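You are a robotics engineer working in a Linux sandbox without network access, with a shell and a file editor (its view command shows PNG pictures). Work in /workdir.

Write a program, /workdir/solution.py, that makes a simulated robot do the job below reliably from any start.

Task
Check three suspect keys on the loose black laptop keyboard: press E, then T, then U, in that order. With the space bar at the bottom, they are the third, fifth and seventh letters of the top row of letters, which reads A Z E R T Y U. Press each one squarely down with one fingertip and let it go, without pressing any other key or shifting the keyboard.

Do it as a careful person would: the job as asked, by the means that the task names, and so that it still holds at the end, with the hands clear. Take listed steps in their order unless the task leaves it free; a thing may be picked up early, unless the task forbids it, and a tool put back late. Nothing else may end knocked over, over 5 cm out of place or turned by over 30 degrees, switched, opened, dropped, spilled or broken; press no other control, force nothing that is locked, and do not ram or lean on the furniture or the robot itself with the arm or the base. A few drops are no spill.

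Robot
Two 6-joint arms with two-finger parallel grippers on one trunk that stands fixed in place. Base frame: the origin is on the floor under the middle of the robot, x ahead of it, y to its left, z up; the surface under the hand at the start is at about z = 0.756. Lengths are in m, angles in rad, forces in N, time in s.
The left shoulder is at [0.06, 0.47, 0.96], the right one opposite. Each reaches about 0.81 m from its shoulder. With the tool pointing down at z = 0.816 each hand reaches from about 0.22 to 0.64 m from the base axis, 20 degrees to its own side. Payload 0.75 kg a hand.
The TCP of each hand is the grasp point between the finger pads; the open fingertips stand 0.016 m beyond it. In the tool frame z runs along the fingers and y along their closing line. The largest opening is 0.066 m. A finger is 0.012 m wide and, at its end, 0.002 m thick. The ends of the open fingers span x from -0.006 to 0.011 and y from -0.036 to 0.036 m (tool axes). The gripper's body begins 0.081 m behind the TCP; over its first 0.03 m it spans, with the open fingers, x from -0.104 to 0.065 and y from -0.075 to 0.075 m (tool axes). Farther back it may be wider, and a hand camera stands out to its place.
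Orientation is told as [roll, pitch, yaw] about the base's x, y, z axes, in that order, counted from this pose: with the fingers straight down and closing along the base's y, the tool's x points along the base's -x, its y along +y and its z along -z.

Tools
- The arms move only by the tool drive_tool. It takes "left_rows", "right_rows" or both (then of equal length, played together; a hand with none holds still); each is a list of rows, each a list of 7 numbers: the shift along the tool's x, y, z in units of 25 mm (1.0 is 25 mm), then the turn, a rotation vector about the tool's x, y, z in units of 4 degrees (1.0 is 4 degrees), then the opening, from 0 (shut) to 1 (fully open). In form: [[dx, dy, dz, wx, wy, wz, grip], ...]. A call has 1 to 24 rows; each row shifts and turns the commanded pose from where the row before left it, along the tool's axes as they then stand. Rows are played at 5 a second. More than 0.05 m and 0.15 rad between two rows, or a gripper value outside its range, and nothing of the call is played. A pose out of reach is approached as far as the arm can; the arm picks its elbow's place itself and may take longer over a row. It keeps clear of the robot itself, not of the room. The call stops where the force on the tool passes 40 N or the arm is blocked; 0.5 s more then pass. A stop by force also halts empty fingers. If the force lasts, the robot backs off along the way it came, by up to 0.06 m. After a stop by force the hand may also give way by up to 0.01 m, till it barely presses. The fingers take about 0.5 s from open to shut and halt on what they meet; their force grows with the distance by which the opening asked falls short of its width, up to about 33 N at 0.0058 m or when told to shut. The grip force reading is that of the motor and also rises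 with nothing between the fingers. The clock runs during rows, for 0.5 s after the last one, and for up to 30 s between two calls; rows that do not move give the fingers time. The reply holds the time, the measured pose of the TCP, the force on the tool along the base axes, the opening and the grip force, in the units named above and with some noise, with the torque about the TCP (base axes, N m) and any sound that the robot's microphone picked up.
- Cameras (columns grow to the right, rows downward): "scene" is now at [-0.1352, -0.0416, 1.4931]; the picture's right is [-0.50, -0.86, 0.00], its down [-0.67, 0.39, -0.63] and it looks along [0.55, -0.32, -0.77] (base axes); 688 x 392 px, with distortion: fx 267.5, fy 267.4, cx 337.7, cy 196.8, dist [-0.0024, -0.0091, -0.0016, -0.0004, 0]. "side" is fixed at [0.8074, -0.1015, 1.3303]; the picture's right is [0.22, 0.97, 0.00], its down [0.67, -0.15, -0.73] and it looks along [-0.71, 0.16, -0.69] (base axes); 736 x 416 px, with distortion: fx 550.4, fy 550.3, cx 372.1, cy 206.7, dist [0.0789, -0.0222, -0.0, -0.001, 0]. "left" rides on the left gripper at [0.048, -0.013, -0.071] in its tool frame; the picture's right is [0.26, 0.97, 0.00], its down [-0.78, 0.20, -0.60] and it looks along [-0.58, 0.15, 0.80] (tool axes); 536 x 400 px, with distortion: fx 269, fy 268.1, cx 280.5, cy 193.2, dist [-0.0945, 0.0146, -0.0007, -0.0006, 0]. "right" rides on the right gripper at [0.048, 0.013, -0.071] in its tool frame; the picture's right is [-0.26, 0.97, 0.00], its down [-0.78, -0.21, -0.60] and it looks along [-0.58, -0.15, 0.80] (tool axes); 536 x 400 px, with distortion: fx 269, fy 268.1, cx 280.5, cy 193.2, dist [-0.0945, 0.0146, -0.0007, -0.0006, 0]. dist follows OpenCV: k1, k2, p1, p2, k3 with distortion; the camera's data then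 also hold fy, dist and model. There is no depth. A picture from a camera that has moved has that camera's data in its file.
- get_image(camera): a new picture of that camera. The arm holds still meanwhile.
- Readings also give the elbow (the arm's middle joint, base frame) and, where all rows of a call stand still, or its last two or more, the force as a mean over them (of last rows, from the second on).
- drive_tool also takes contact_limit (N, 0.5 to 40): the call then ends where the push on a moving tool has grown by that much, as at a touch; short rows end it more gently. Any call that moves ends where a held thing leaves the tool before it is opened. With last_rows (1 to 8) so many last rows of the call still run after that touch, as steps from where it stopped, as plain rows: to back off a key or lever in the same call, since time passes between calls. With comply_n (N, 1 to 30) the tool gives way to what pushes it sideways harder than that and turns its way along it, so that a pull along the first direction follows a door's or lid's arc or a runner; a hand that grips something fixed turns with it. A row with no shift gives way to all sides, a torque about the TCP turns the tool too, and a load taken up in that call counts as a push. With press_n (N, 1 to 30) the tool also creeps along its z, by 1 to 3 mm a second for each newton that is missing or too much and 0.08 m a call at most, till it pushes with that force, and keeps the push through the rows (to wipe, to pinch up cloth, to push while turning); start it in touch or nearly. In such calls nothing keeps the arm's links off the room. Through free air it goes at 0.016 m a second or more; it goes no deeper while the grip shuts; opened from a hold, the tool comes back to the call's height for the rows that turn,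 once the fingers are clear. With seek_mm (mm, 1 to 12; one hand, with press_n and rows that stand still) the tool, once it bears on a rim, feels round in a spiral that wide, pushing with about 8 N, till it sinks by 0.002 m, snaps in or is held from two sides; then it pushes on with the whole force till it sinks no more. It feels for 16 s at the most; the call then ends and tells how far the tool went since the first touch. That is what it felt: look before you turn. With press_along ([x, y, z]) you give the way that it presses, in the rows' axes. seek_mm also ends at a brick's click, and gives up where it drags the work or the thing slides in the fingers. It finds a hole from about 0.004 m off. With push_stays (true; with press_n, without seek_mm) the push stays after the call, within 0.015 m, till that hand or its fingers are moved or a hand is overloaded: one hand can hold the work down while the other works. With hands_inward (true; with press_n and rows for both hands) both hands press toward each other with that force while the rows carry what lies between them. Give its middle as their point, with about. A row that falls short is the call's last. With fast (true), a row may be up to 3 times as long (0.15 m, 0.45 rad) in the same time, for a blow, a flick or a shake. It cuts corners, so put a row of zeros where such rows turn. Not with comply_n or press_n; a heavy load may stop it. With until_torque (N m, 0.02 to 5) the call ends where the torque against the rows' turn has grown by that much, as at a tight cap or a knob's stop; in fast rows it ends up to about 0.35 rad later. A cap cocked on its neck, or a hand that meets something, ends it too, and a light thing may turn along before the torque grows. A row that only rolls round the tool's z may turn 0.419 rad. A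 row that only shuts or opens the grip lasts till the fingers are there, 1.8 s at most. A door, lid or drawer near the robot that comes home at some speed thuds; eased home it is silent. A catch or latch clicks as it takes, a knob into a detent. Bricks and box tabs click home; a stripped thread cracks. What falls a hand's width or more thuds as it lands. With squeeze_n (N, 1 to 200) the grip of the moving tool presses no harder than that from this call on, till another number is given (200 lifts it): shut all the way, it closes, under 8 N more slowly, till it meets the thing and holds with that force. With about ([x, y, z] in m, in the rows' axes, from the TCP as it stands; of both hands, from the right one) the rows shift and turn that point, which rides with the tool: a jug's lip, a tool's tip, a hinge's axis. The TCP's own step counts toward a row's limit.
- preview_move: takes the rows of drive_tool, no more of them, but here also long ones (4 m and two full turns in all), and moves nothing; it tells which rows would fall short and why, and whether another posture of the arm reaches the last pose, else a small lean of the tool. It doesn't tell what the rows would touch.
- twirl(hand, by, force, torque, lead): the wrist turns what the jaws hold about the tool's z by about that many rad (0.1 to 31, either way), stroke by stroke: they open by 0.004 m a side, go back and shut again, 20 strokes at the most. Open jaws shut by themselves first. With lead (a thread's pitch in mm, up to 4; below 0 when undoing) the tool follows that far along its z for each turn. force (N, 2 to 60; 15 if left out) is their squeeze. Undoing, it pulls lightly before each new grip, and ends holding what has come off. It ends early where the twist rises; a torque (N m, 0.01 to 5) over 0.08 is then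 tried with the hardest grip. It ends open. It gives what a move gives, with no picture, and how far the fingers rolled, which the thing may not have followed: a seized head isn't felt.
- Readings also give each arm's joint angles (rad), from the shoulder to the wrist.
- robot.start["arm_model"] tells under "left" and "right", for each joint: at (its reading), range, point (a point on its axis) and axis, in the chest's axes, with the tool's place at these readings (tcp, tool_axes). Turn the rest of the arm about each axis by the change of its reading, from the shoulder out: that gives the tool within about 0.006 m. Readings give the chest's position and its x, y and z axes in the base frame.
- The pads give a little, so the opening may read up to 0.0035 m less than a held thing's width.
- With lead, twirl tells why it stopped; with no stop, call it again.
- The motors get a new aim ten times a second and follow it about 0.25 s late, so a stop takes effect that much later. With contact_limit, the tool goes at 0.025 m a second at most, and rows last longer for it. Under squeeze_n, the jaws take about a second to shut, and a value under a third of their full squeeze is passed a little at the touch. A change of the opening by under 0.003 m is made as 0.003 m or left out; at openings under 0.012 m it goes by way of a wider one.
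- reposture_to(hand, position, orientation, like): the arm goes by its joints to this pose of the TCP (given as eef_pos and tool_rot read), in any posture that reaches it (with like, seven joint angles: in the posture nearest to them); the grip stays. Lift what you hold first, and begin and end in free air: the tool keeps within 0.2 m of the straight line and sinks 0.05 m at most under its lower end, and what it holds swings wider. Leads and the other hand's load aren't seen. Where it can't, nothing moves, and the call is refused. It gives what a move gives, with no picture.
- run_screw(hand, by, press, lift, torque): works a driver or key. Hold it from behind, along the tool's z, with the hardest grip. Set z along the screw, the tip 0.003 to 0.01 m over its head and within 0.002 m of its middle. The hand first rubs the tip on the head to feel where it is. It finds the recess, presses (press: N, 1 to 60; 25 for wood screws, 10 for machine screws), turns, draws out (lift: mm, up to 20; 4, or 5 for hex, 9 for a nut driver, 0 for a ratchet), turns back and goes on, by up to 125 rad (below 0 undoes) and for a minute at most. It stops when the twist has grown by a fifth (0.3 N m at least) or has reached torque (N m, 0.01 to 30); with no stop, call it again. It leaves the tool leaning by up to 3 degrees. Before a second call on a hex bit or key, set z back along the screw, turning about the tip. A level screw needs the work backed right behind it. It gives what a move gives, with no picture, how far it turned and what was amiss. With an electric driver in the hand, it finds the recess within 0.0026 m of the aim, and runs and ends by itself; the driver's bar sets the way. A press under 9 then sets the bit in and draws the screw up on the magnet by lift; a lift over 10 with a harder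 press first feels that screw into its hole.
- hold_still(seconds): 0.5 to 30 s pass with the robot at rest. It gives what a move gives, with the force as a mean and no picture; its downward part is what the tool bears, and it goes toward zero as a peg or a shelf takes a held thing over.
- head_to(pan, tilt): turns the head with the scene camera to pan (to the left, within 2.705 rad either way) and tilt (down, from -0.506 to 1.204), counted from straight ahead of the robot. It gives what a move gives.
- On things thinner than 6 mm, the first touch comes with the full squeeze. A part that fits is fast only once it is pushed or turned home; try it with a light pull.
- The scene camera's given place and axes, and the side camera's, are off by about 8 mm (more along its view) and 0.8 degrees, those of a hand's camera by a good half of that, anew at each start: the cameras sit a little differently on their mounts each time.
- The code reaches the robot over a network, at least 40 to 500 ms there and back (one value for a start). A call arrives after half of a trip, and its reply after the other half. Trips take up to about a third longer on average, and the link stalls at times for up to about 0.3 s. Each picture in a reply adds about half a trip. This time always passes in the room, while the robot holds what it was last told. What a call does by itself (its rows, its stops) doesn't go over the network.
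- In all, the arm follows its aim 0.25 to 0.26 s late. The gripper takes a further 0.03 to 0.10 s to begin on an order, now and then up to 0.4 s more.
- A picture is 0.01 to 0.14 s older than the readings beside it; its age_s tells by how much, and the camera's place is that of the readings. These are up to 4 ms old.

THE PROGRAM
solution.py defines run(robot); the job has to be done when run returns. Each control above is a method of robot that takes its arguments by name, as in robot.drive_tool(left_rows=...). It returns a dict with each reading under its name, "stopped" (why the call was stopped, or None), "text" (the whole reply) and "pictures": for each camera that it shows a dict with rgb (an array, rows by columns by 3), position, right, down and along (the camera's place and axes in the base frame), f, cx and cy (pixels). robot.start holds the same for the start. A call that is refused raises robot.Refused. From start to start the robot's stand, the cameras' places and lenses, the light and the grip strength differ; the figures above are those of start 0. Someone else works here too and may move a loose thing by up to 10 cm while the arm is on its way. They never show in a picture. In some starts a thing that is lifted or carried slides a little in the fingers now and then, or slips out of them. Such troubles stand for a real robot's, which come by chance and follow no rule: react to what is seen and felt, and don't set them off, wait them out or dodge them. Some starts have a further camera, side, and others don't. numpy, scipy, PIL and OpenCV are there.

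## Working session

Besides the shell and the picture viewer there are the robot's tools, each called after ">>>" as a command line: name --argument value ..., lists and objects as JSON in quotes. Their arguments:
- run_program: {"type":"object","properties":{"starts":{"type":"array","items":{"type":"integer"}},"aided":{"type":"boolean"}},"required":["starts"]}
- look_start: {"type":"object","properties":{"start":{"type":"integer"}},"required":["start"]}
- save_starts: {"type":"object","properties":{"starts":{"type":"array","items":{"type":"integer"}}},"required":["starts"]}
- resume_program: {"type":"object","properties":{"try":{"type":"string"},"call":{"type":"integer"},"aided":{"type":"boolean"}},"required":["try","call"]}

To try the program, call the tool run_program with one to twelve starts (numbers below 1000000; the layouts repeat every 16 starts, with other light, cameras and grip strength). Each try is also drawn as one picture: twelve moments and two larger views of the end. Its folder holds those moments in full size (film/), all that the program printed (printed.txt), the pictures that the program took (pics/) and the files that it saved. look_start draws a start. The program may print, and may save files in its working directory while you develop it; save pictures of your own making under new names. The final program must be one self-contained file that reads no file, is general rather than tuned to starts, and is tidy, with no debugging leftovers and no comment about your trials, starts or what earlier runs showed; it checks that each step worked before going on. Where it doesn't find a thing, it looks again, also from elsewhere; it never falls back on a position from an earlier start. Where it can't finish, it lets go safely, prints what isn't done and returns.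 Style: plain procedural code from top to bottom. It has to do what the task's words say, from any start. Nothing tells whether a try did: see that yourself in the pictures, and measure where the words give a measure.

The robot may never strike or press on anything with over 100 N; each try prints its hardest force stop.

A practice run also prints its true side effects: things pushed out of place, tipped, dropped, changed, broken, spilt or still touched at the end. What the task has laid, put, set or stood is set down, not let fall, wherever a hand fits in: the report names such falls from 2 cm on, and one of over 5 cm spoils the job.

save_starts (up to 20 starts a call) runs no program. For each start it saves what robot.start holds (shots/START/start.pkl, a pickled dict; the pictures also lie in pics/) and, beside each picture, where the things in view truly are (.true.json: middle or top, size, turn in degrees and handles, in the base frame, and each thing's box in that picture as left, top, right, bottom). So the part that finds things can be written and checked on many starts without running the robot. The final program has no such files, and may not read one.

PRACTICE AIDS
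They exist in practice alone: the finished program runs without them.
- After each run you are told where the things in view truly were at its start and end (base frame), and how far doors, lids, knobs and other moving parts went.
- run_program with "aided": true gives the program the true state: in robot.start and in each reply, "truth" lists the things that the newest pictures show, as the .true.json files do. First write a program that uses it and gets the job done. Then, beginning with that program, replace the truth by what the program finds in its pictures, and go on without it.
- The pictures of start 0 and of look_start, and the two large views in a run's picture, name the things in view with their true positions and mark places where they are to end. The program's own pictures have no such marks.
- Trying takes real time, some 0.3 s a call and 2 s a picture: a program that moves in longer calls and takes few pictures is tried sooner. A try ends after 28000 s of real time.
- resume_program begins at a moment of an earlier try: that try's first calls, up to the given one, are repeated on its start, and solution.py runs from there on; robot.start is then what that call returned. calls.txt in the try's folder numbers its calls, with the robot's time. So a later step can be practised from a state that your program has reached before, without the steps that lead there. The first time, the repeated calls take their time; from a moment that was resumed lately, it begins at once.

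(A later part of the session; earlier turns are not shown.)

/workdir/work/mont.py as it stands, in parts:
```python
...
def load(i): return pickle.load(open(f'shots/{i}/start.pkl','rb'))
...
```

View /workdir/work/m_scene_0.png

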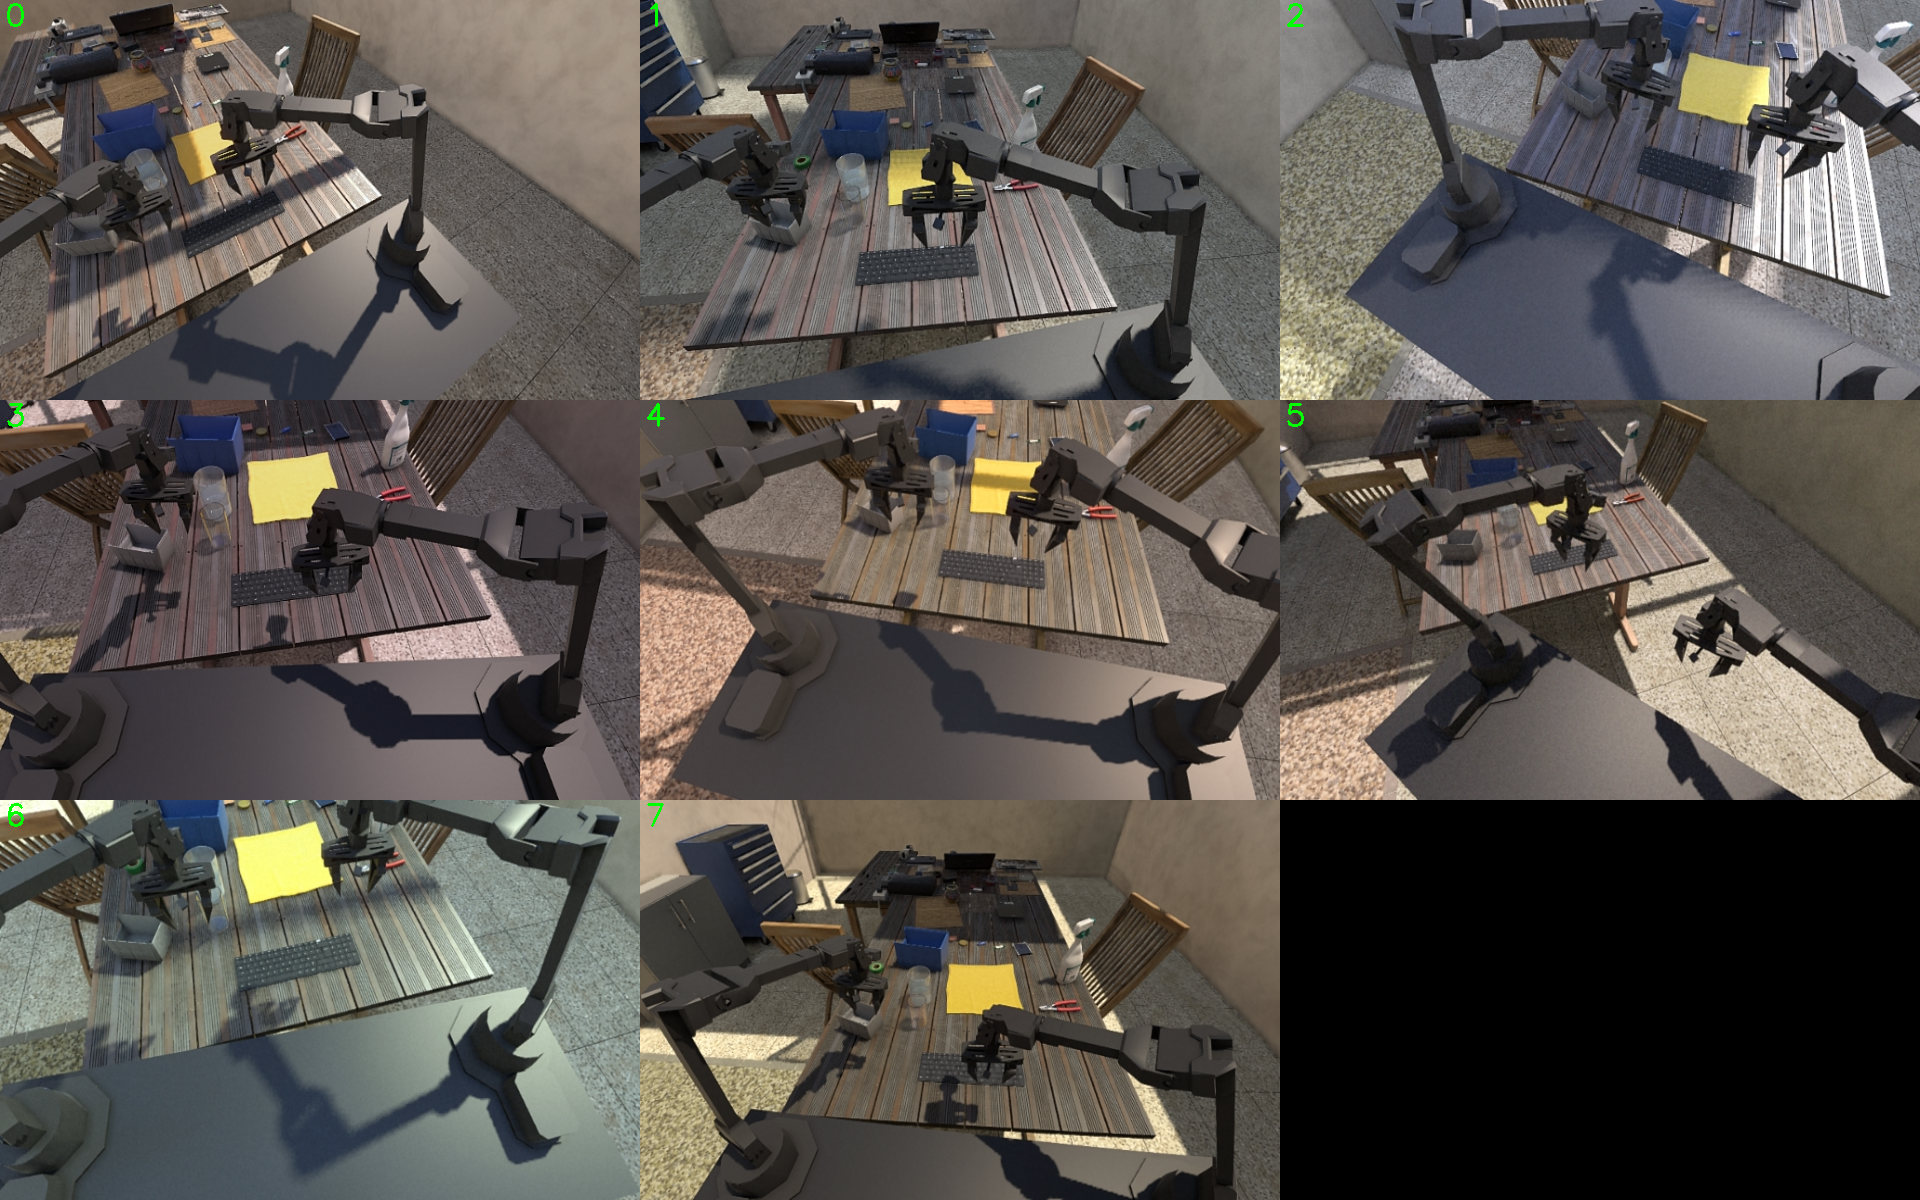

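View /workdir/work/m_scene_1.png

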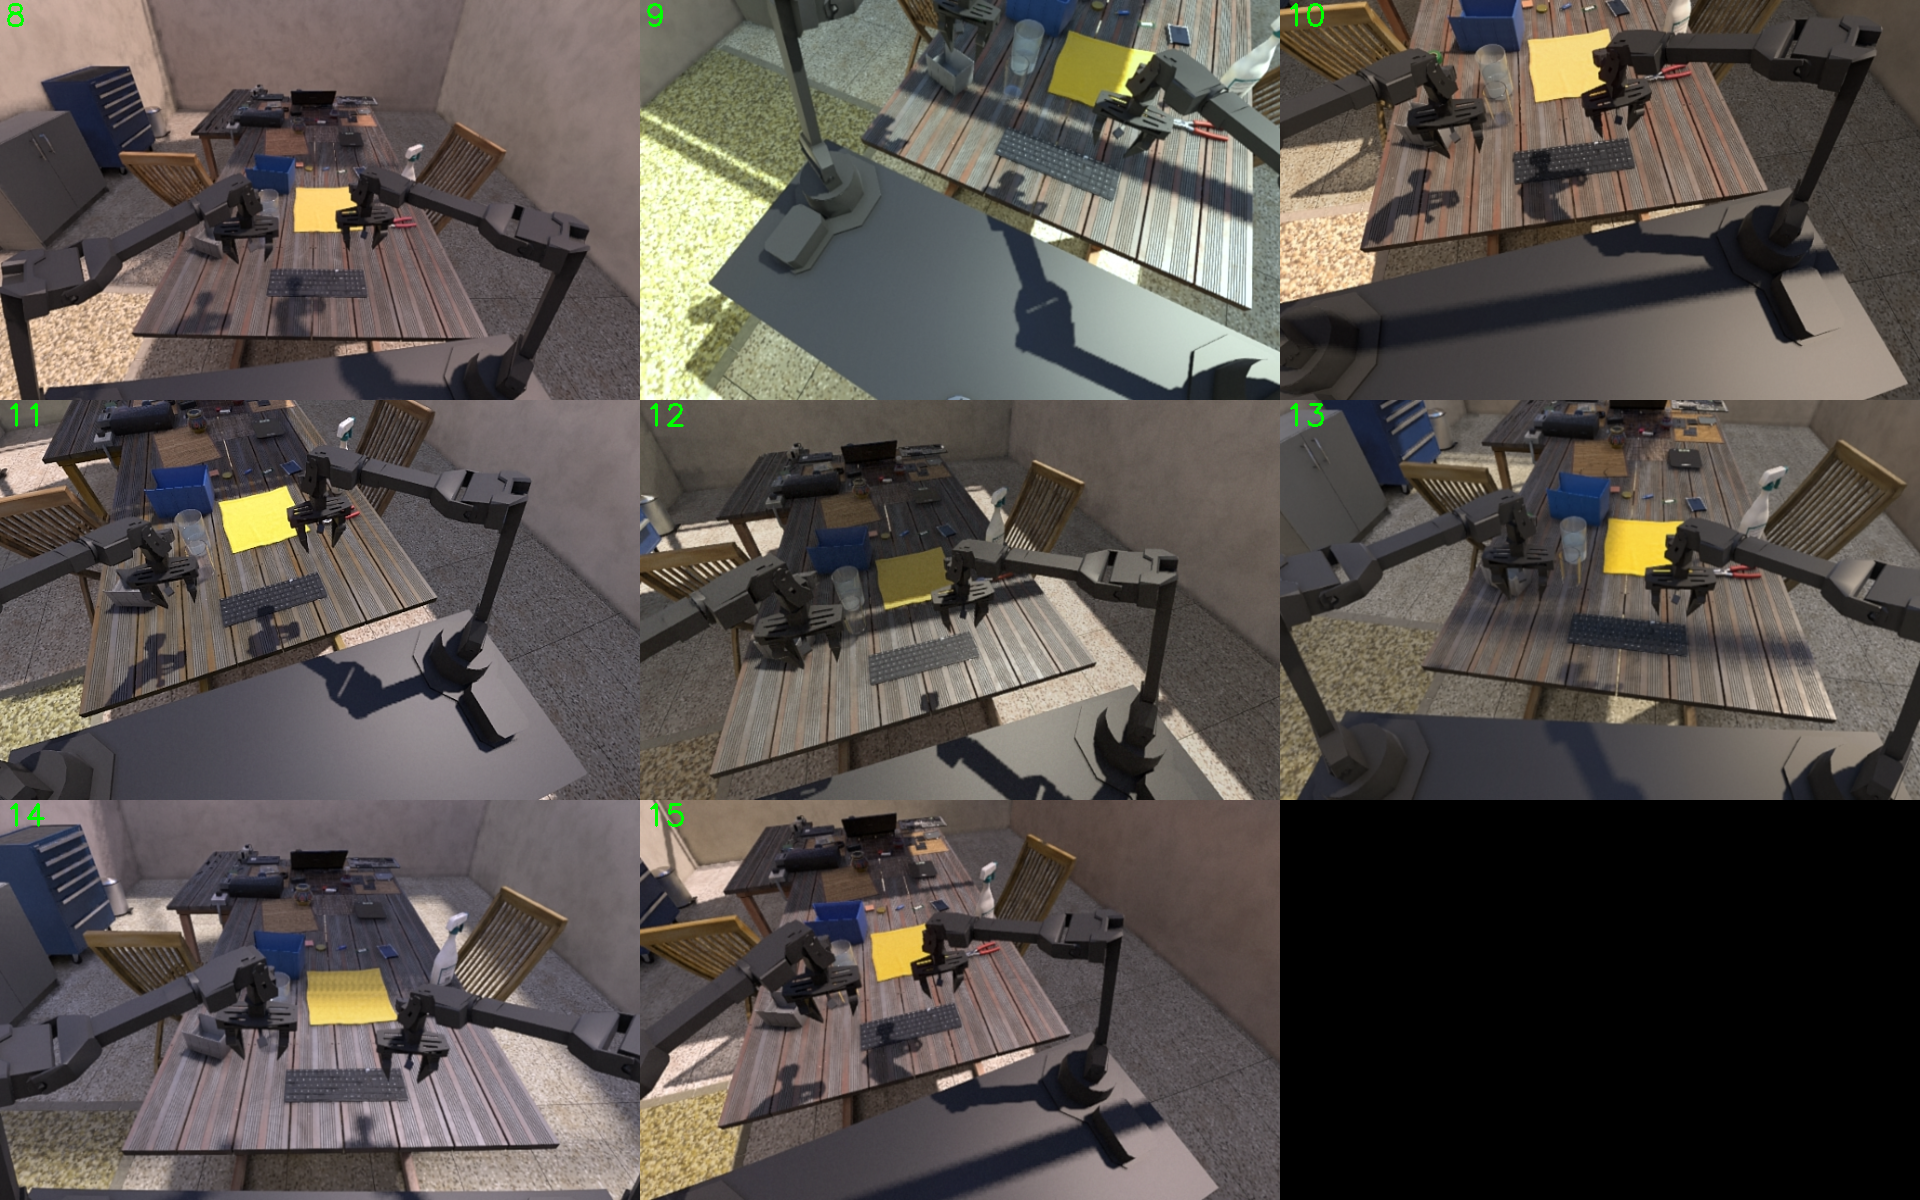

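View /workdir/work/m_left_0.png

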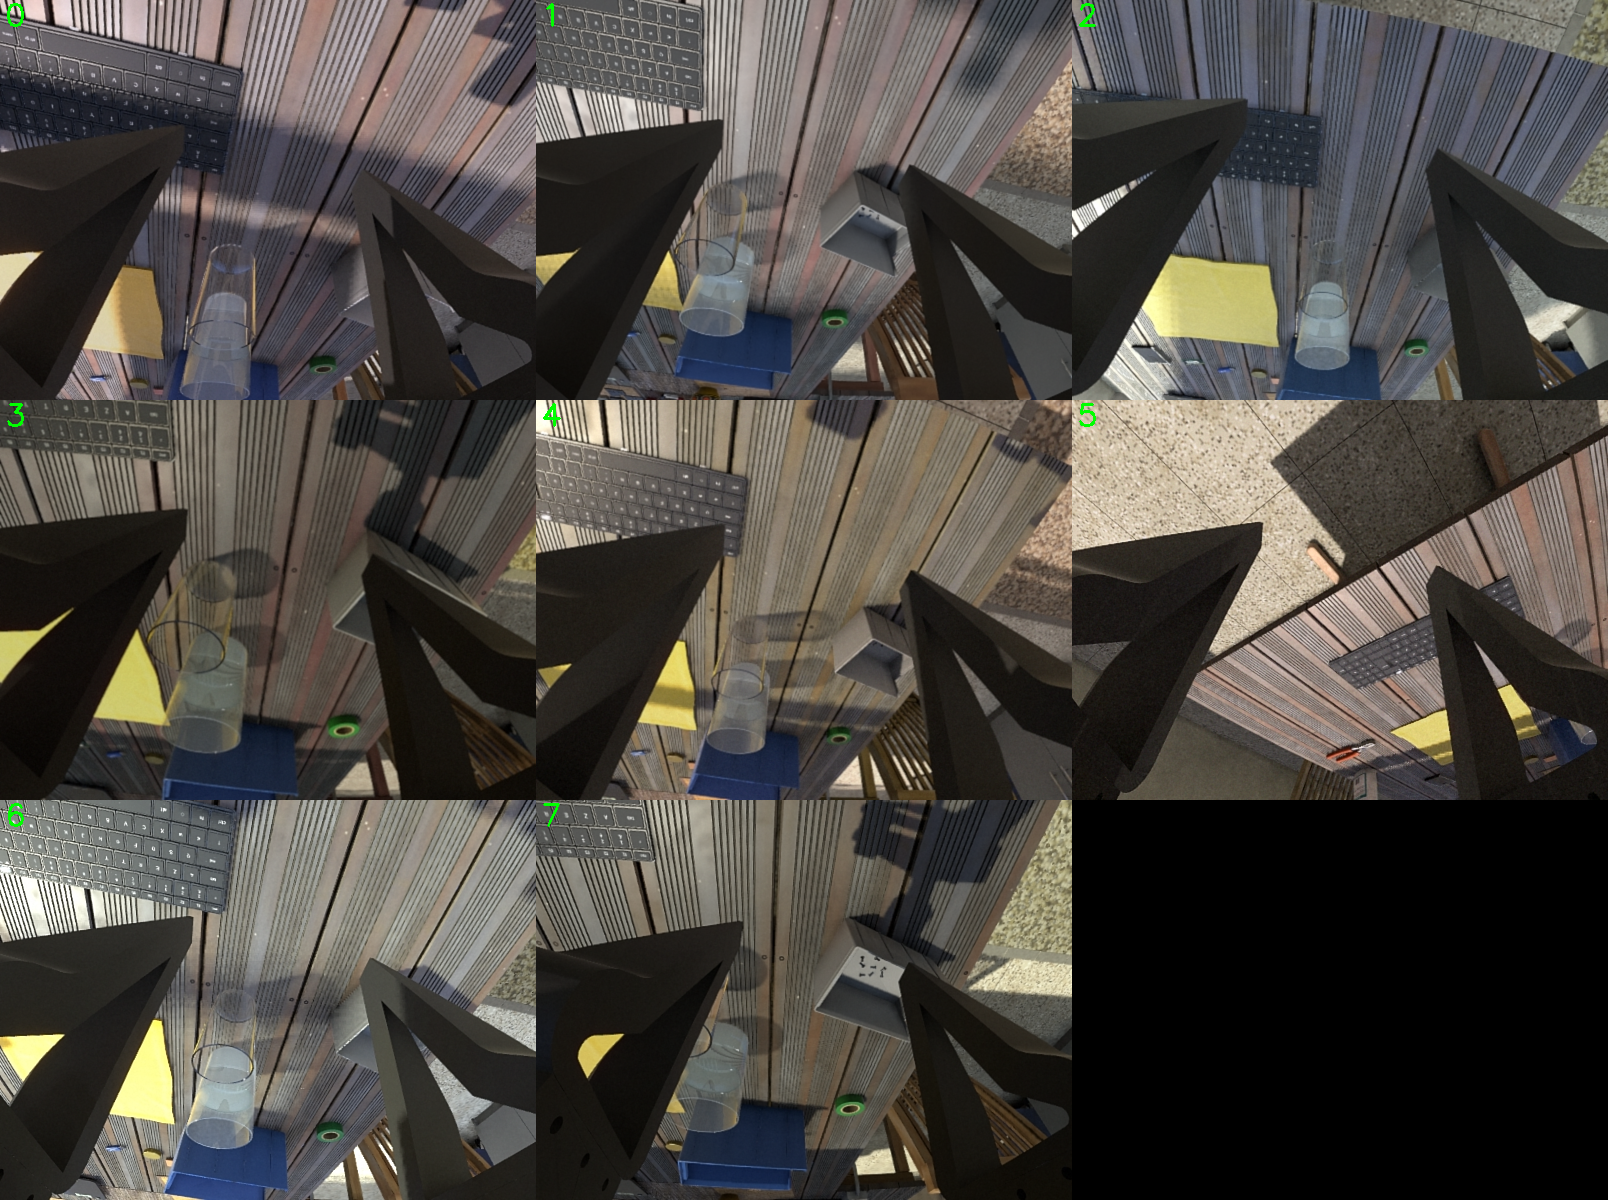

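View /workdir/work/m_side_0.png

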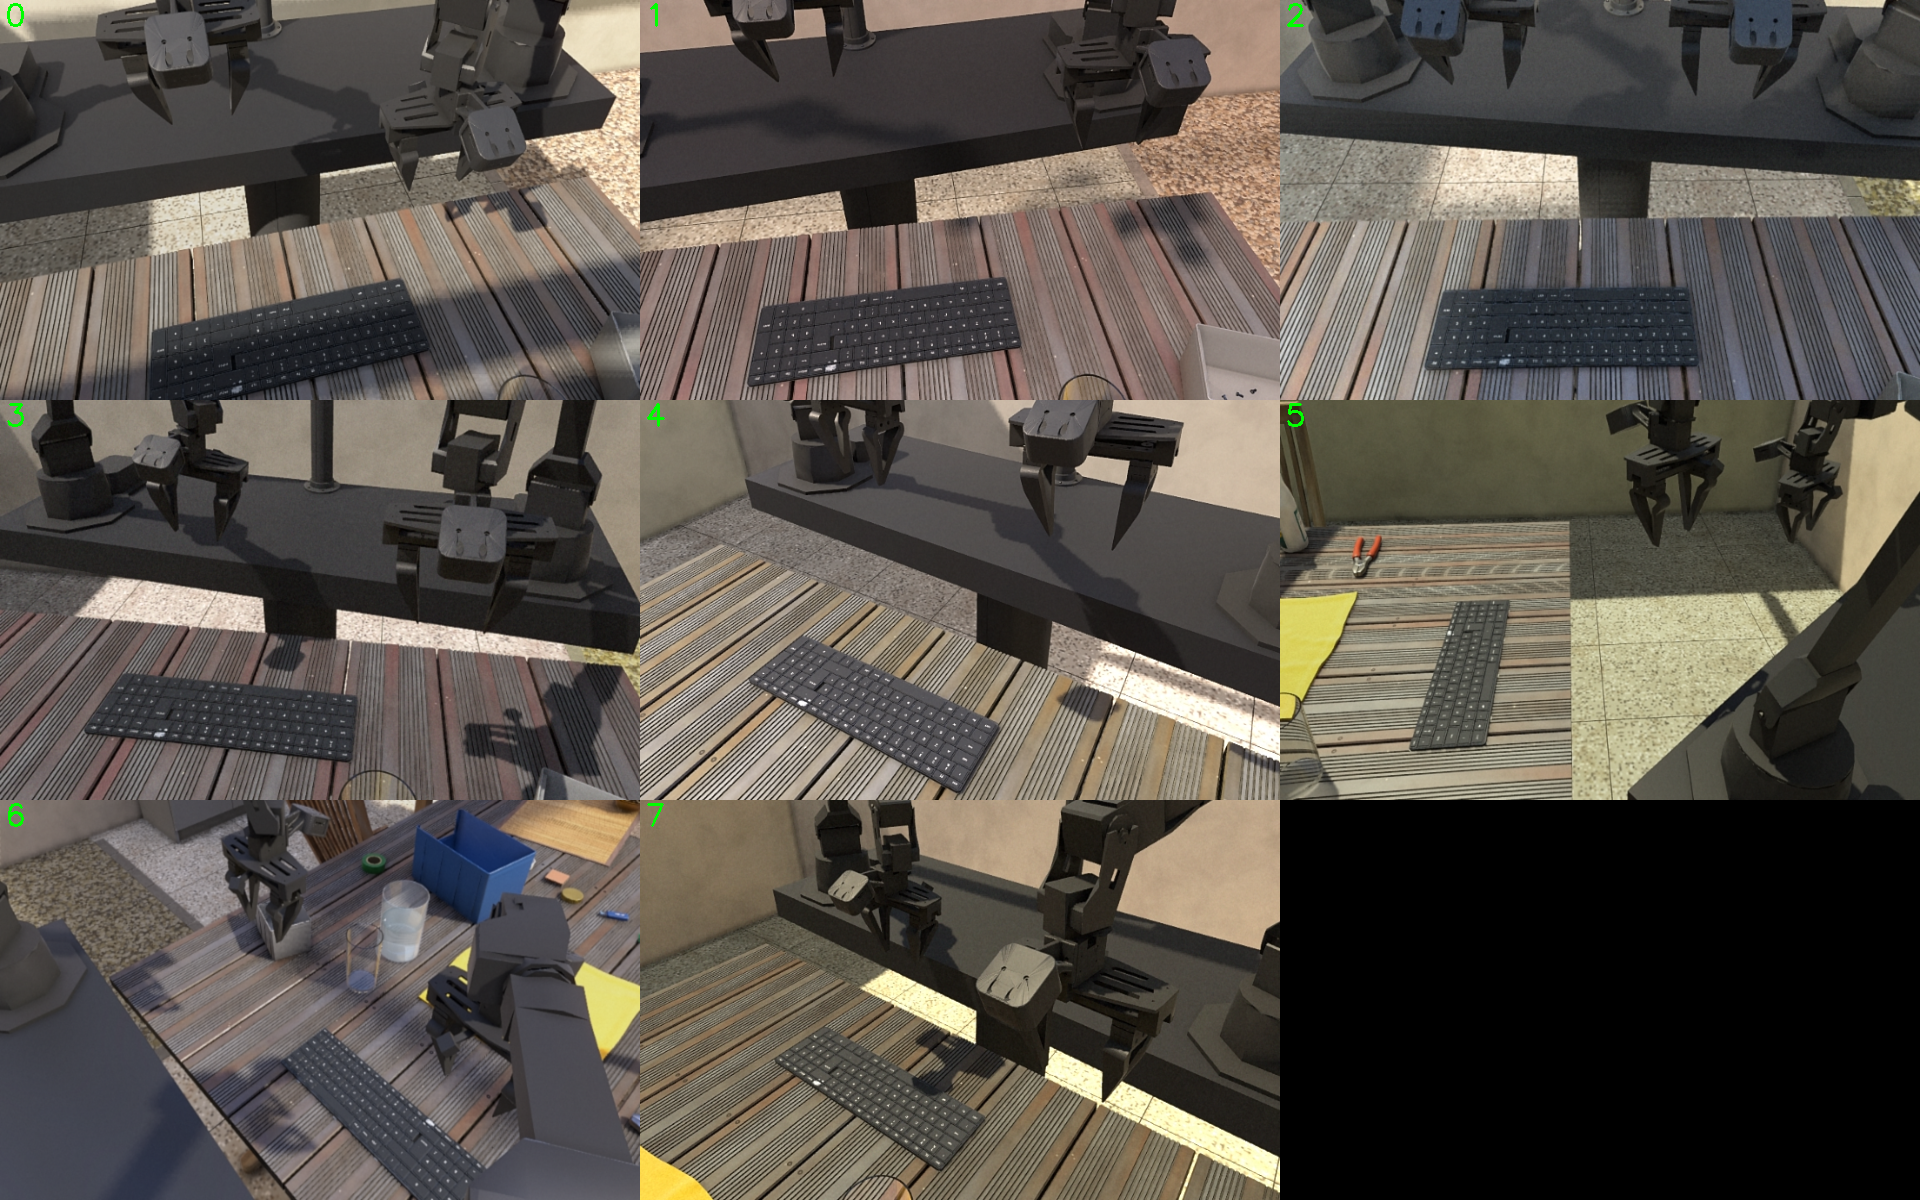

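```bash
cd /workdir; python3 -c "
import cv2,numpy as np
a=cv2.imread('shots/6/pics/000_left.png')[0:140,0:260]
b=cv2.imread('shots/0/pics/000_left.png')[20:180,0:260]
cv2.imwrite('work/c.png',cv2.resize(np.vstack([a,b]),None,fx=4,fy=4,interpolation=cv2.INTER_CUBIC))
"; for i in 3 5; do python3 -c "
import json,glob
T={}
for f in glob.glob('shots/$i/pics/*.true.json'):
    for t in json.load(open(f))['things']: T[t['name']]=t
for t in T.values(): print(t)
"; done
```

```text
{'name': 'e key', 'centre': [0.449, 0.131, 0.772], 'moves': 'slides', 'axis': [0.0, 0.0, -1.0], 'now': -0.0, 'shut_open': [0.0, 0.002], 'box': [71, -8, 100, 22]}
{'name': 't key', 'centre': [0.453, 0.095, 0.772], 'moves': 'slides', 'axis': [0.0, 0.0, -1.0], 'now': -0.0, 'shut_open': [0.0, 0.002], 'box': [30, -11, 60, 19]}
{'name': 'u key', 'centre': [0.457, 0.058, 0.772], 'moves': 'slides', 'axis': [0.0, 0.0, -1.0], 'now': -0.0, 'shut_open': [0.0, 0.002], 'box': [-7, -13, 21, 15]}
{'name': 'bottom row tenth key', 'centre': [0.412, -0.05, 0.772], 'moves': 'slides', 'axis': [0.0, 0.0, -1.0], 'now': -0.0, 'shut_open': [0.0, 0.002]}
{'name': 'bottom row eleventh key', 'centre': [0.414, -0.068, 0.772], 'moves': 'slides', 'axis': [0.0, 0.0, -1.0], 'now': -0.0, 'shut_open': [0.0, 0.002]}
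{'name': 'bottom row ninth key', 'centre': [0.41, -0.032, 0.772], 'moves': 'slides', 'axis': [0.0, 0.0, -1.0], 'now': -0.0, 'shut_open': [0.0, 0.002]}
{'name': 'bottom row twelfth key', 'centre': [0.417, -0.096, 0.772], 'moves': 'slides', 'axis': [0.0, 0.0, -1.0], 'now': -0.0, 'shut_open': [0.0, 0.002]}
{'name': 'bottom row eighth key', 'centre': [0.408, -0.013, 0.772], 'moves': 'slides', 'axis': [0.0, 0.0, -1.0], 'now': -0.0, 'shut_open': [0.0, 0.002]}
{'name': 'bottom row seventh key', 'centre': [0.406, 0.005, 0.772], 'moves': 'slides', 'axis': [0.0, 0.0, -1.0], 'now': -0.0, 'shut_open': [0.0, 0.002]}
{'name': 'bottom row thirteenth key', 'centre': [0.42, -0.124, 0.772], 'moves': 'slides', 'axis': [0.0, 0.0, -1.0], 'now': -0.0, 'shut_open': [0.0, 0.002]}
{'name': 'lower row thirteenth key', 'centre': [0.431, -0.05, 0.772], 'moves': 'slides', 'axis': [0.0, 0.0, -1.0], 'now': -0.0, 'shut_open': [0.0, 0.002]}
{'name': 'number row first key', 'centre': [0.46, 0.198, 0.772], 'moves': 'slides', 'axis': [0.0, 0.0, -1.0], 'now': -0.0, 'shut_open': [0.0, 0.002], 'box': [148, 25, 172, 49]}
{'name': 'escape key', 'centre': [0.475, 0.2, 0.772], 'moves': 'slides', 'axis': [0.0, 0.0, -1.0], 'now': -0.0, 'shut_open': [0.0, 0.002], 'box': [150, 47, 172, 62]}
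{'name': 'lower row fourteenth key', 'centre': [0.434, -0.085, 0.772], 'moves': 'slides', 'axis': [0.0, 0.0, -1.0], 'now': -0.0, 'shut_open': [0.0, 0.002]}
{'name': 'drinking glass', 'centre': [0.611, 0.258, 0.822], 'size': [0.072, 0.07, 0.11], 'yaw': 96.0, 'tilt': 0, 'foot_top_z': [0.767, 0.877], 'box': [146, 161, 236, 275]}
{'name': 'lower row twelfth key', 'centre': [0.427, -0.016, 0.772], 'moves': 'slides', 'axis': [0.0, 0.0, -1.0], 'now': -0.0, 'shut_open': [0.0, 0.002]}
{'name': 'e key', 'centre': [0.509, 0.668, 0.767], 'moves': 'slides', 'axis': [0.0, 0.0, -1.0], 'now': -0.0, 'shut_open': [0.0, 0.002]}
{'name': 't key', 'centre': [0.538, 0.644, 0.767], 'moves': 'slides', 'axis': [0.0, 0.0, -1.0], 'now': -0.0, 'shut_open': [0.0, 0.002]}
{'name': 'u key', 'centre': [0.566, 0.621, 0.767], 'moves': 'slides', 'axis': [0.0, 0.0, -1.0], 'now': -0.0, 'shut_open': [0.0, 0.002]}
{'name': 'space key', 'centre': [0.51, 0.594, 0.767], 'moves': 'slides', 'axis': [0.0, 0.0, -1.0], 'now': -0.0, 'shut_open': [0.0, 0.002], 'box': [343, 217, 360, 230]}
{'name': 'bottom row fourth key', 'centre': [0.469, 0.628, 0.767], 'moves': 'slides', 'axis': [0.0, 0.0, -1.0], 'now': -0.0, 'shut_open': [0.0, 0.002]}
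{'name': 'bottom row third key', 'centre': [0.454, 0.64, 0.767], 'moves': 'slides', 'axis': [0.0, 0.0, -1.0], 'now': -0.0, 'shut_open': [0.0, 0.002]}
{'name': 'bottom row sixth key', 'centre': [0.551, 0.559, 0.767], 'moves': 'slides', 'axis': [0.0, 0.0, -1.0], 'now': -0.0, 'shut_open': [0.0, 0.002], 'box': [333, 224, 347, 235]}
{'name': 'bottom row second key', 'centre': [0.44, 0.652, 0.767], 'moves': 'slides', 'axis': [0.0, 0.0, -1.0], 'now': -0.0, 'shut_open': [0.0, 0.002], 'box': [413, 185, 428, 197]}
{'name': 'bottom row seventh key', 'centre': [0.566, 0.548, 0.767], 'moves': 'slides', 'axis': [0.0, 0.0, -1.0], 'now': -0.0, 'shut_open': [0.0, 0.002], 'box': [324, 229, 337, 239]}
{'name': 'bottom row first key', 'centre': [0.424, 0.665, 0.767], 'moves': 'slides', 'axis': [0.0, 0.0, -1.0], 'now': -0.0, 'shut_open': [0.0, 0.002], 'box': [425, 178, 441, 192]}
{'name': 'v key', 'centre': [0.51, 0.618, 0.767], 'moves': 'slides', 'axis': [0.0, 0.0, -1.0], 'now': -0.0, 'shut_open': [0.0, 0.002]}
{'name': 'c key', 'centre': [0.496, 0.63, 0.767], 'moves': 'slides', 'axis': [0.0, 0.0, -1.0], 'now': -0.0, 'shut_open': [0.0, 0.002]}
{'name': 'b key', 'centre': [0.524, 0.606, 0.767], 'moves': 'slides', 'axis': [0.0, 0.0, -1.0], 'now': -0.0, 'shut_open': [0.0, 0.002]}
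{'name': 'bottom row eighth key', 'centre': [0.58, 0.536, 0.767], 'moves': 'slides', 'axis': [0.0, 0.0, -1.0], 'now': -0.0, 'shut_open': [0.0, 0.002], 'box': [315, 233, 327, 243]}
{'name': 'x key', 'centre': [0.481, 0.642, 0.767], 'moves': 'slides', 'axis': [0.0, 0.0, -1.0], 'now': -0.0, 'shut_open': [0.0, 0.002]}
{'name': 'n key', 'centre': [0.539, 0.595, 0.767], 'moves': 'slides', 'axis': [0.0, 0.0, -1.0], 'now': -0.0, 'shut_open': [0.0, 0.002], 'box': [355, 224, 361, 233]}
```

View /workdir/work/c.png

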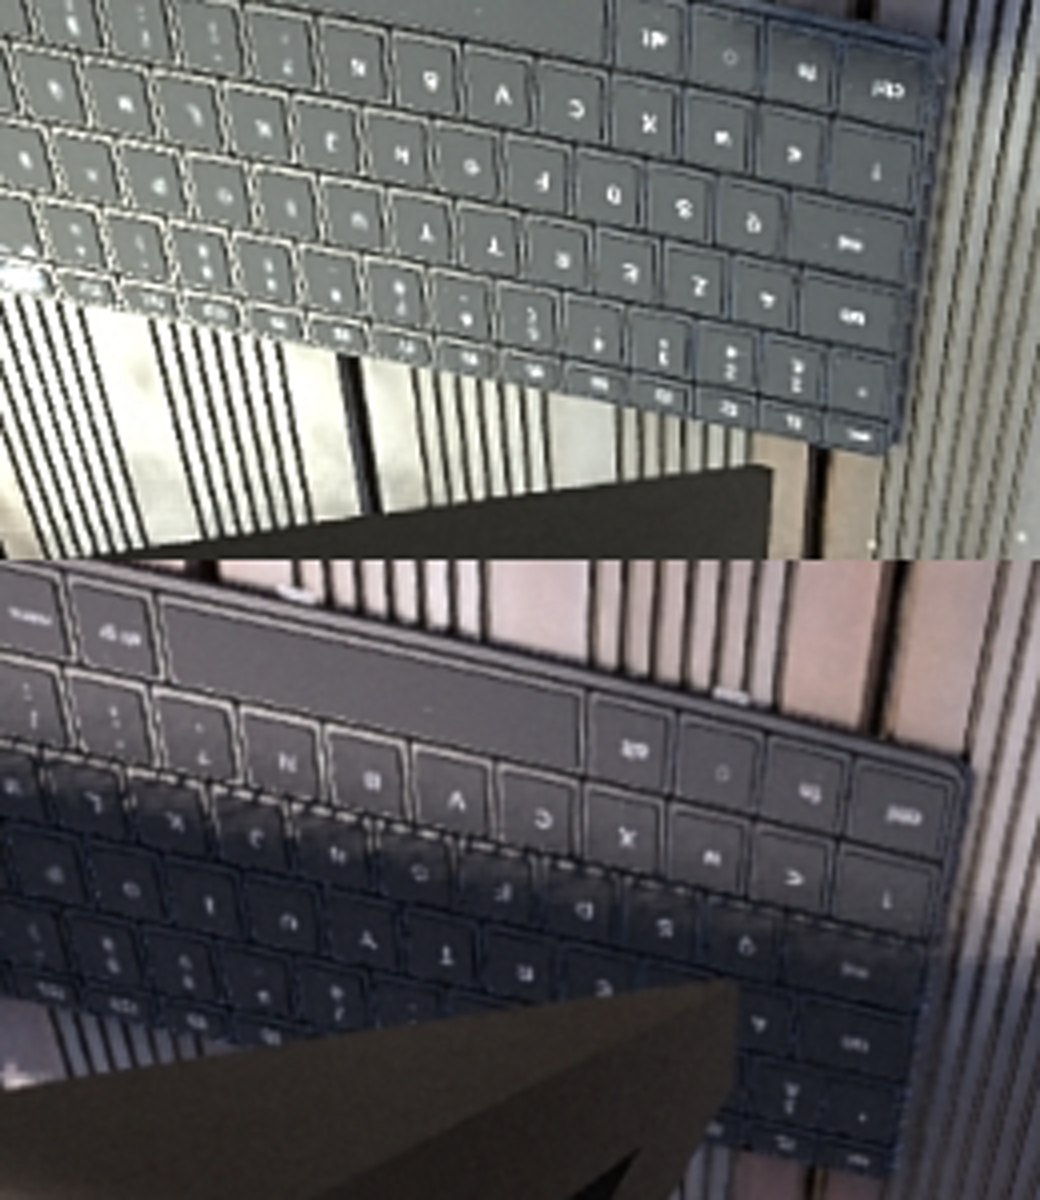

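```bash
cd /workdir; cat > work/lib0.py <<'E'
import pickle, time
import numpy as np, cv2
from scipy.spatial.transform import Rotation as Rot
np.set_printoptions(precision=4, suppress=True, linewidth=200)
R0=np.diag([-1.,1,-1])
LOG=[]
def pose(r,h):
    return np.array(r[h+'_eef_pos']), Rot.from_euler('xyz',r[h+'_tool_rot']).as_matrix()@R0
def rec(tag,r):
    LOG.append((tag,r)); return r
def rows_to(p,R,p1,R1,grip,step=0.03,ang=0.1,hold=0):
    rv=Rot.from_matrix(R.T@R1).as_rotvec()
    n=int(max(1,np.ceil(np.linalg.norm(p1-p)/step),np.ceil(np.linalg.norm(rv)/ang)))
    rows=[]
    for i in range(n):
        Ri=R@Rot.from_rotvec(rv*i/n).as_matrix()
        rows.append([*(Ri.T@(p1-p)/n/0.025),*(np.degrees(rv)/n/4),grip])
    rows+= [[0,0,0,0,0,0,grip]]*hold
    return [[float(v) for v in r] for r in rows]
def show(tag,r,h):
    print(tag,'t',r['clock'],r[h+'_eef_pos'],r[h+'_tool_rot'],'F',r[h+'_wrist_force'],'w',r[h+'_gripper_width'],r['stopped'],list(r.get('pictures',{})))
def save():
    pickle.dump(LOG,open('log.pkl','wb'))
E
cat work/lib0.py > solution.py; cat >> solution.py <<'E'
def run(robot):
    h='left'
    r=rec('start',robot.start); show('start',r,h)
    def drive(rows,tag,**k):
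        r=rec(tag,robot.drive_tool(**{h+'_rows':rows},**k)); show(tag,r,h); return r
    r=drive([[0,0,0,0,0,0,1]],'zero'); print(r['text']); print(r.keys())
    for i in range(3): r=drive([[0,0,0,0,0,0,1]],'zero')
    for i in range(6): r=drive([[0,0,0.08,0,0,0,1]],'down2')
    for i in range(6): r=drive([[0,0,-0.08,0,0,0,1]],'up2')
    for i in range(6): r=drive([[0,0.08,0,0,0,0,1]],'y+2')
    for i in range(6): r=drive([[0,-0.08,0,0,0,0,1]],'y-2')
    for i in range(6): r=drive([[0.08,0,0,0,0,0,1]],'x+2')
    for i in range(6): r=drive([[-0.08,0,0,0,0,0,1]],'x-2')
    r=rec('img',robot.get_image(camera=h)); print(r['text']); print(r.keys())
    p,R=pose(r,h)
    print(robot.preview_move(left_rows=rows_to(p,R,np.array([0.468,-0.03,0.79]),R0,1))['text'])
    save()
E
```

```text
(no output)
```

>>> run_program --starts '[0]' --aided true

```text
start 0: the program crashed; ended at 37 s after 41 calls; force stops 0; side effects: none; picture: runs/002_start0/film.png
truly, at the start (base frame, m): e key middle [0.468, 0.044, 0.761], slid to -0.0 (shut 0.0, open 0.002); t key middle [0.468, 0.007, 0.761], slid to -0.0 (shut 0.0, open 0.002); u key middle [0.468, -0.03, 0.761], slid to -0.0 (shut 0.0, open 0.002); bottom row first key middle [0.411, 0.107, 0.761], slid to -0.0 (shut 0.0, open 0.002); lower row first key middle [0.43, 0.106, 0.761], slid to -0.0 (shut 0.0, open 0.002); bottom row second key middle [0.411, 0.086, 0.761], slid to -0.0 (shut 0.0, open 0.002); lower row second key middle [0.43, 0.086, 0.761], slid to -0.0 (shut 0.0, open 0.002); home row first key middle [0.449, 0.102, 0.761], slid to -0.0 (shut 0.0, open 0.002); bottom row third key middle [0.411, 0.068, 0.761], slid to -0.0 (shut 0.0, open 0.002); upper row first key middle [0.467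, 0.104, 0.761], slid to -0.0 (shut 0.0, open 0.002); w key middle [0.43, 0.067, 0.761], slid to -0.0 (shut 0.0, open 0.002); q key middle [0.449, 0.076, 0.761], slid to -0.0 (shut 0.0, open 0.002); bottom row fourth key middle [0.411, 0.049, 0.761], slid to -0.0 (shut 0.0, open 0.002); a key middle [0.468, 0.081, 0.761], slid to -0.0 (shut 0.0, open 0.002); number row first key middle [0.486, 0.109, 0.761], slid to -0.0 (shut 0.0, open 0.002); x key middle [0.43, 0.049, 0.761], slid to -0.0 (shut 0.0, open 0.002)
truly, at the end (base frame, m): e key middle [0.468, 0.044, 0.761], slid to -0.0 (shut 0.0, open 0.002); t key middle [0.468, 0.007, 0.761], slid to -0.0 (shut 0.0, open 0.002); u key middle [0.468, -0.03, 0.761], slid to -0.0 (shut 0.0, open 0.002); bottom row first key middle [0.411, 0.107, 0.761], slid to -0.0 (shut 0.0, open 0.002); lower row first key middle [0.43, 0.106, 0.761], slid to -0.0 (shut 0.0, open 0.002); bottom row second key middle [0.411, 0.086, 0.761], slid to -0.0 (shut 0.0, open 0.002); lower row second key middle [0.43, 0.086, 0.761], slid to -0.0 (shut 0.0, open 0.002); home row first key middle [0.449, 0.102, 0.761], slid to -0.0 (shut 0.0, open 0.002); bottom row third key middle [0.411, 0.068, 0.761], slid to -0.0 (shut 0.0, open 0.002); upper row first key middle [0.467, 0.104, 0.761], slid to -0.0 (shut 0.0, open 0.002); w key middle [0.43, 0.067, 0.761], slid to -0.0 (shut 0.0, open 0.002); q key middle [0.449, 0.076, 0.761], slid to -0.0 (shut 0.0, open 0.002); bottom row fourth key middle [0.411, 0.049, 0.761], slid to -0.0 (shut 0.0, open 0.002); a key middle [0.468, 0.081, 0.761], slid to -0.0 (shut 0.0, open 0.002); number row first key middle [0.486, 0.109, 0.761], slid to -0.0 (shut 0.0, open 0.002); x key middle [0.43, 0.049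, 0.761], slid to -0.0 (shut 0.0, open 0.002)
truly, parts that move: e key slides from 0 (shut) to 2 (open) mm: -0 at the start, -0 to -0 on the way, -0 at the end; t key slides from 0 (shut) to 2 (open) mm: -0 at the start, -0 to -0 on the way, -0 at the end; u key slides from 0 (shut) to 2 (open) mm: -0 at the start, -0 to -0 on the way, -0 at the end; bottom row first key slides from 0 (shut) to 2 (open) mm: -0 at the start, -0 to -0 on the way, -0 at the end; lower row first key slides from 0 (shut) to 2 (open) mm: -0 at the start, -0 to -0 on the way, -0 at the end; bottom row second key slides from 0 (shut) to 2 (open) mm: -0 at the start, -0 to -0 on the way, -0 at the end; lower row second key slides from 0 (shut) to 2 (open) mm: -0 at the start, -0 to -0 on the way, -0 at the end; home row first key slides from 0 (shut) to 2 (open) mm: -0 at the start, -0 to -0 on the way, -0 at the end
, 0.0] F [12.8, -12.2, 0.6] w 0.066 None []
y+2 t 19.4 [0.3923, 0.1516, 0.9233] [0.022, 0.024, 0.0] F [13.3, -14.4, 0.4] w 0.066 None []
y+2 t 20.3 [0.3927, 0.1534, 0.923] [0.022, 0.024, 0.0] F [14.9, -14.7, -0.4] w 0.066 None []
y-2 t 21.2 [0.3927, 0.1535, 0.923] [0.022, 0.024, 0.0] F [2.6, -1.5, -5.7] w 0.066 None []
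y-2 t 22.1 [0.3926, 0.152, 0.9239] [0.021, 0.023, -0.002] F [-2.4, 2.6, -6.3] w 0.066 None []
y-2 t 23.1 [0.3928, 0.1499, 0.9258] [0.017, 0.017, -0.002] F [-4.0, 5.2, -6.4] w 0.066 None []
y-2 t 24.0 [0.3924, 0.1486, 0.9264] [0.015, 0.016, -0.002] F [-4.5, 5.6, -5.6] w 0.066 None []
y-2 t 24.9 [0.393, 0.1463, 0.9292] [0.012, 0.012, -0.002] F [-6.1, 7.8, -5.6] w 0.066 None []
y-2 t 25.8 [0.3931, 0.1442, 0.9315] [0.009, 0.009, -0.002] F [-8.4, 8.0, -6.2] w 0.066 None []
x+2 t 26.7 [0.3918, 0.1429, 0.9317] [0.009, 0.009, -0.002] F [-4.0, 5.9, -3.4] w 0.066 None []
x+2 t 27.6 [0.3908, 0.142, 0.9316] [0.009, 0.009, -0.002] F [9.1, -8.4, 2.2] w 0.066 None []
x+2 t 28.6 [0.3891, 0.141, 0.9311] [0.01, 0.01, -0.002] F [9.9, -7.7, 2.3] w 0.066 None []
x+2 t 29.6 [0.3866, 0.1423, 0.9282] [0.017, 0.017, -0.002] F [12.4, -11.3, 0.9] w 0.066 None []
x+2 t 30.5 [0.3842, 0.1424, 0.9262] [0.021, 0.021, -0.002] F [13.2, -13.3, 1.2] w 0.066 None []
x+2 t 31.4 [0.3822, 0.1423, 0.9241] [0.024, 0.025, -0.002] F [14.5, -13.8, 0.3] w 0.066 None []
x-2 t 32.3 [0.3821, 0.1422, 0.924] [0.024, 0.025, -0.002] F [9.0, -9.0, -1.7] w 0.066 None []
x-2 t 33.2 [0.3825, 0.1426, 0.924] [0.024, 0.025, -0.002] F [0.8, -2.0, -4.9] w 0.066 None []
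x-2 t 34.1 [0.3848, 0.1421, 0.926] [0.019, 0.019, 0.0] F [-4.2, 3.0, -6.3] w 0.066 None []
x-2 t 35.0 [0.3872, 0.1423, 0.9275] [0.016, 0.016, 0.0] F [-5.9, 5.1, -5.6] w 0.066 None []
x-2 t 36.0 [0.3883, 0.1429, 0.9282] [0.014, 0.014, 0.0] F [-7.0, 5.5, -4.9] w 0.066 None []
x-2 t 36.9 [0.3907, 0.1419, 0.9314] [0.009, 0.009, 0.0] F [-8.2, 8.1, -4.3] w 0.066 None []
taken
dict_keys(['stopped', 'text', 'taken', 'truth', 'pictures'])
Traceback (most recent call last):
  File "solution.py", line 38, in run
    p,R=pose(r,h)
        ~~~~^^^^^
  File "solution.py", line 8, in pose
    return np.array(r[h+'_eef_pos']), Rot.from_euler('xyz',r[h+'_tool_rot']).as_matrix()@R0
                    ~^^^^^^^^^^^^^^
KeyError: 'left_eef_pos'
```

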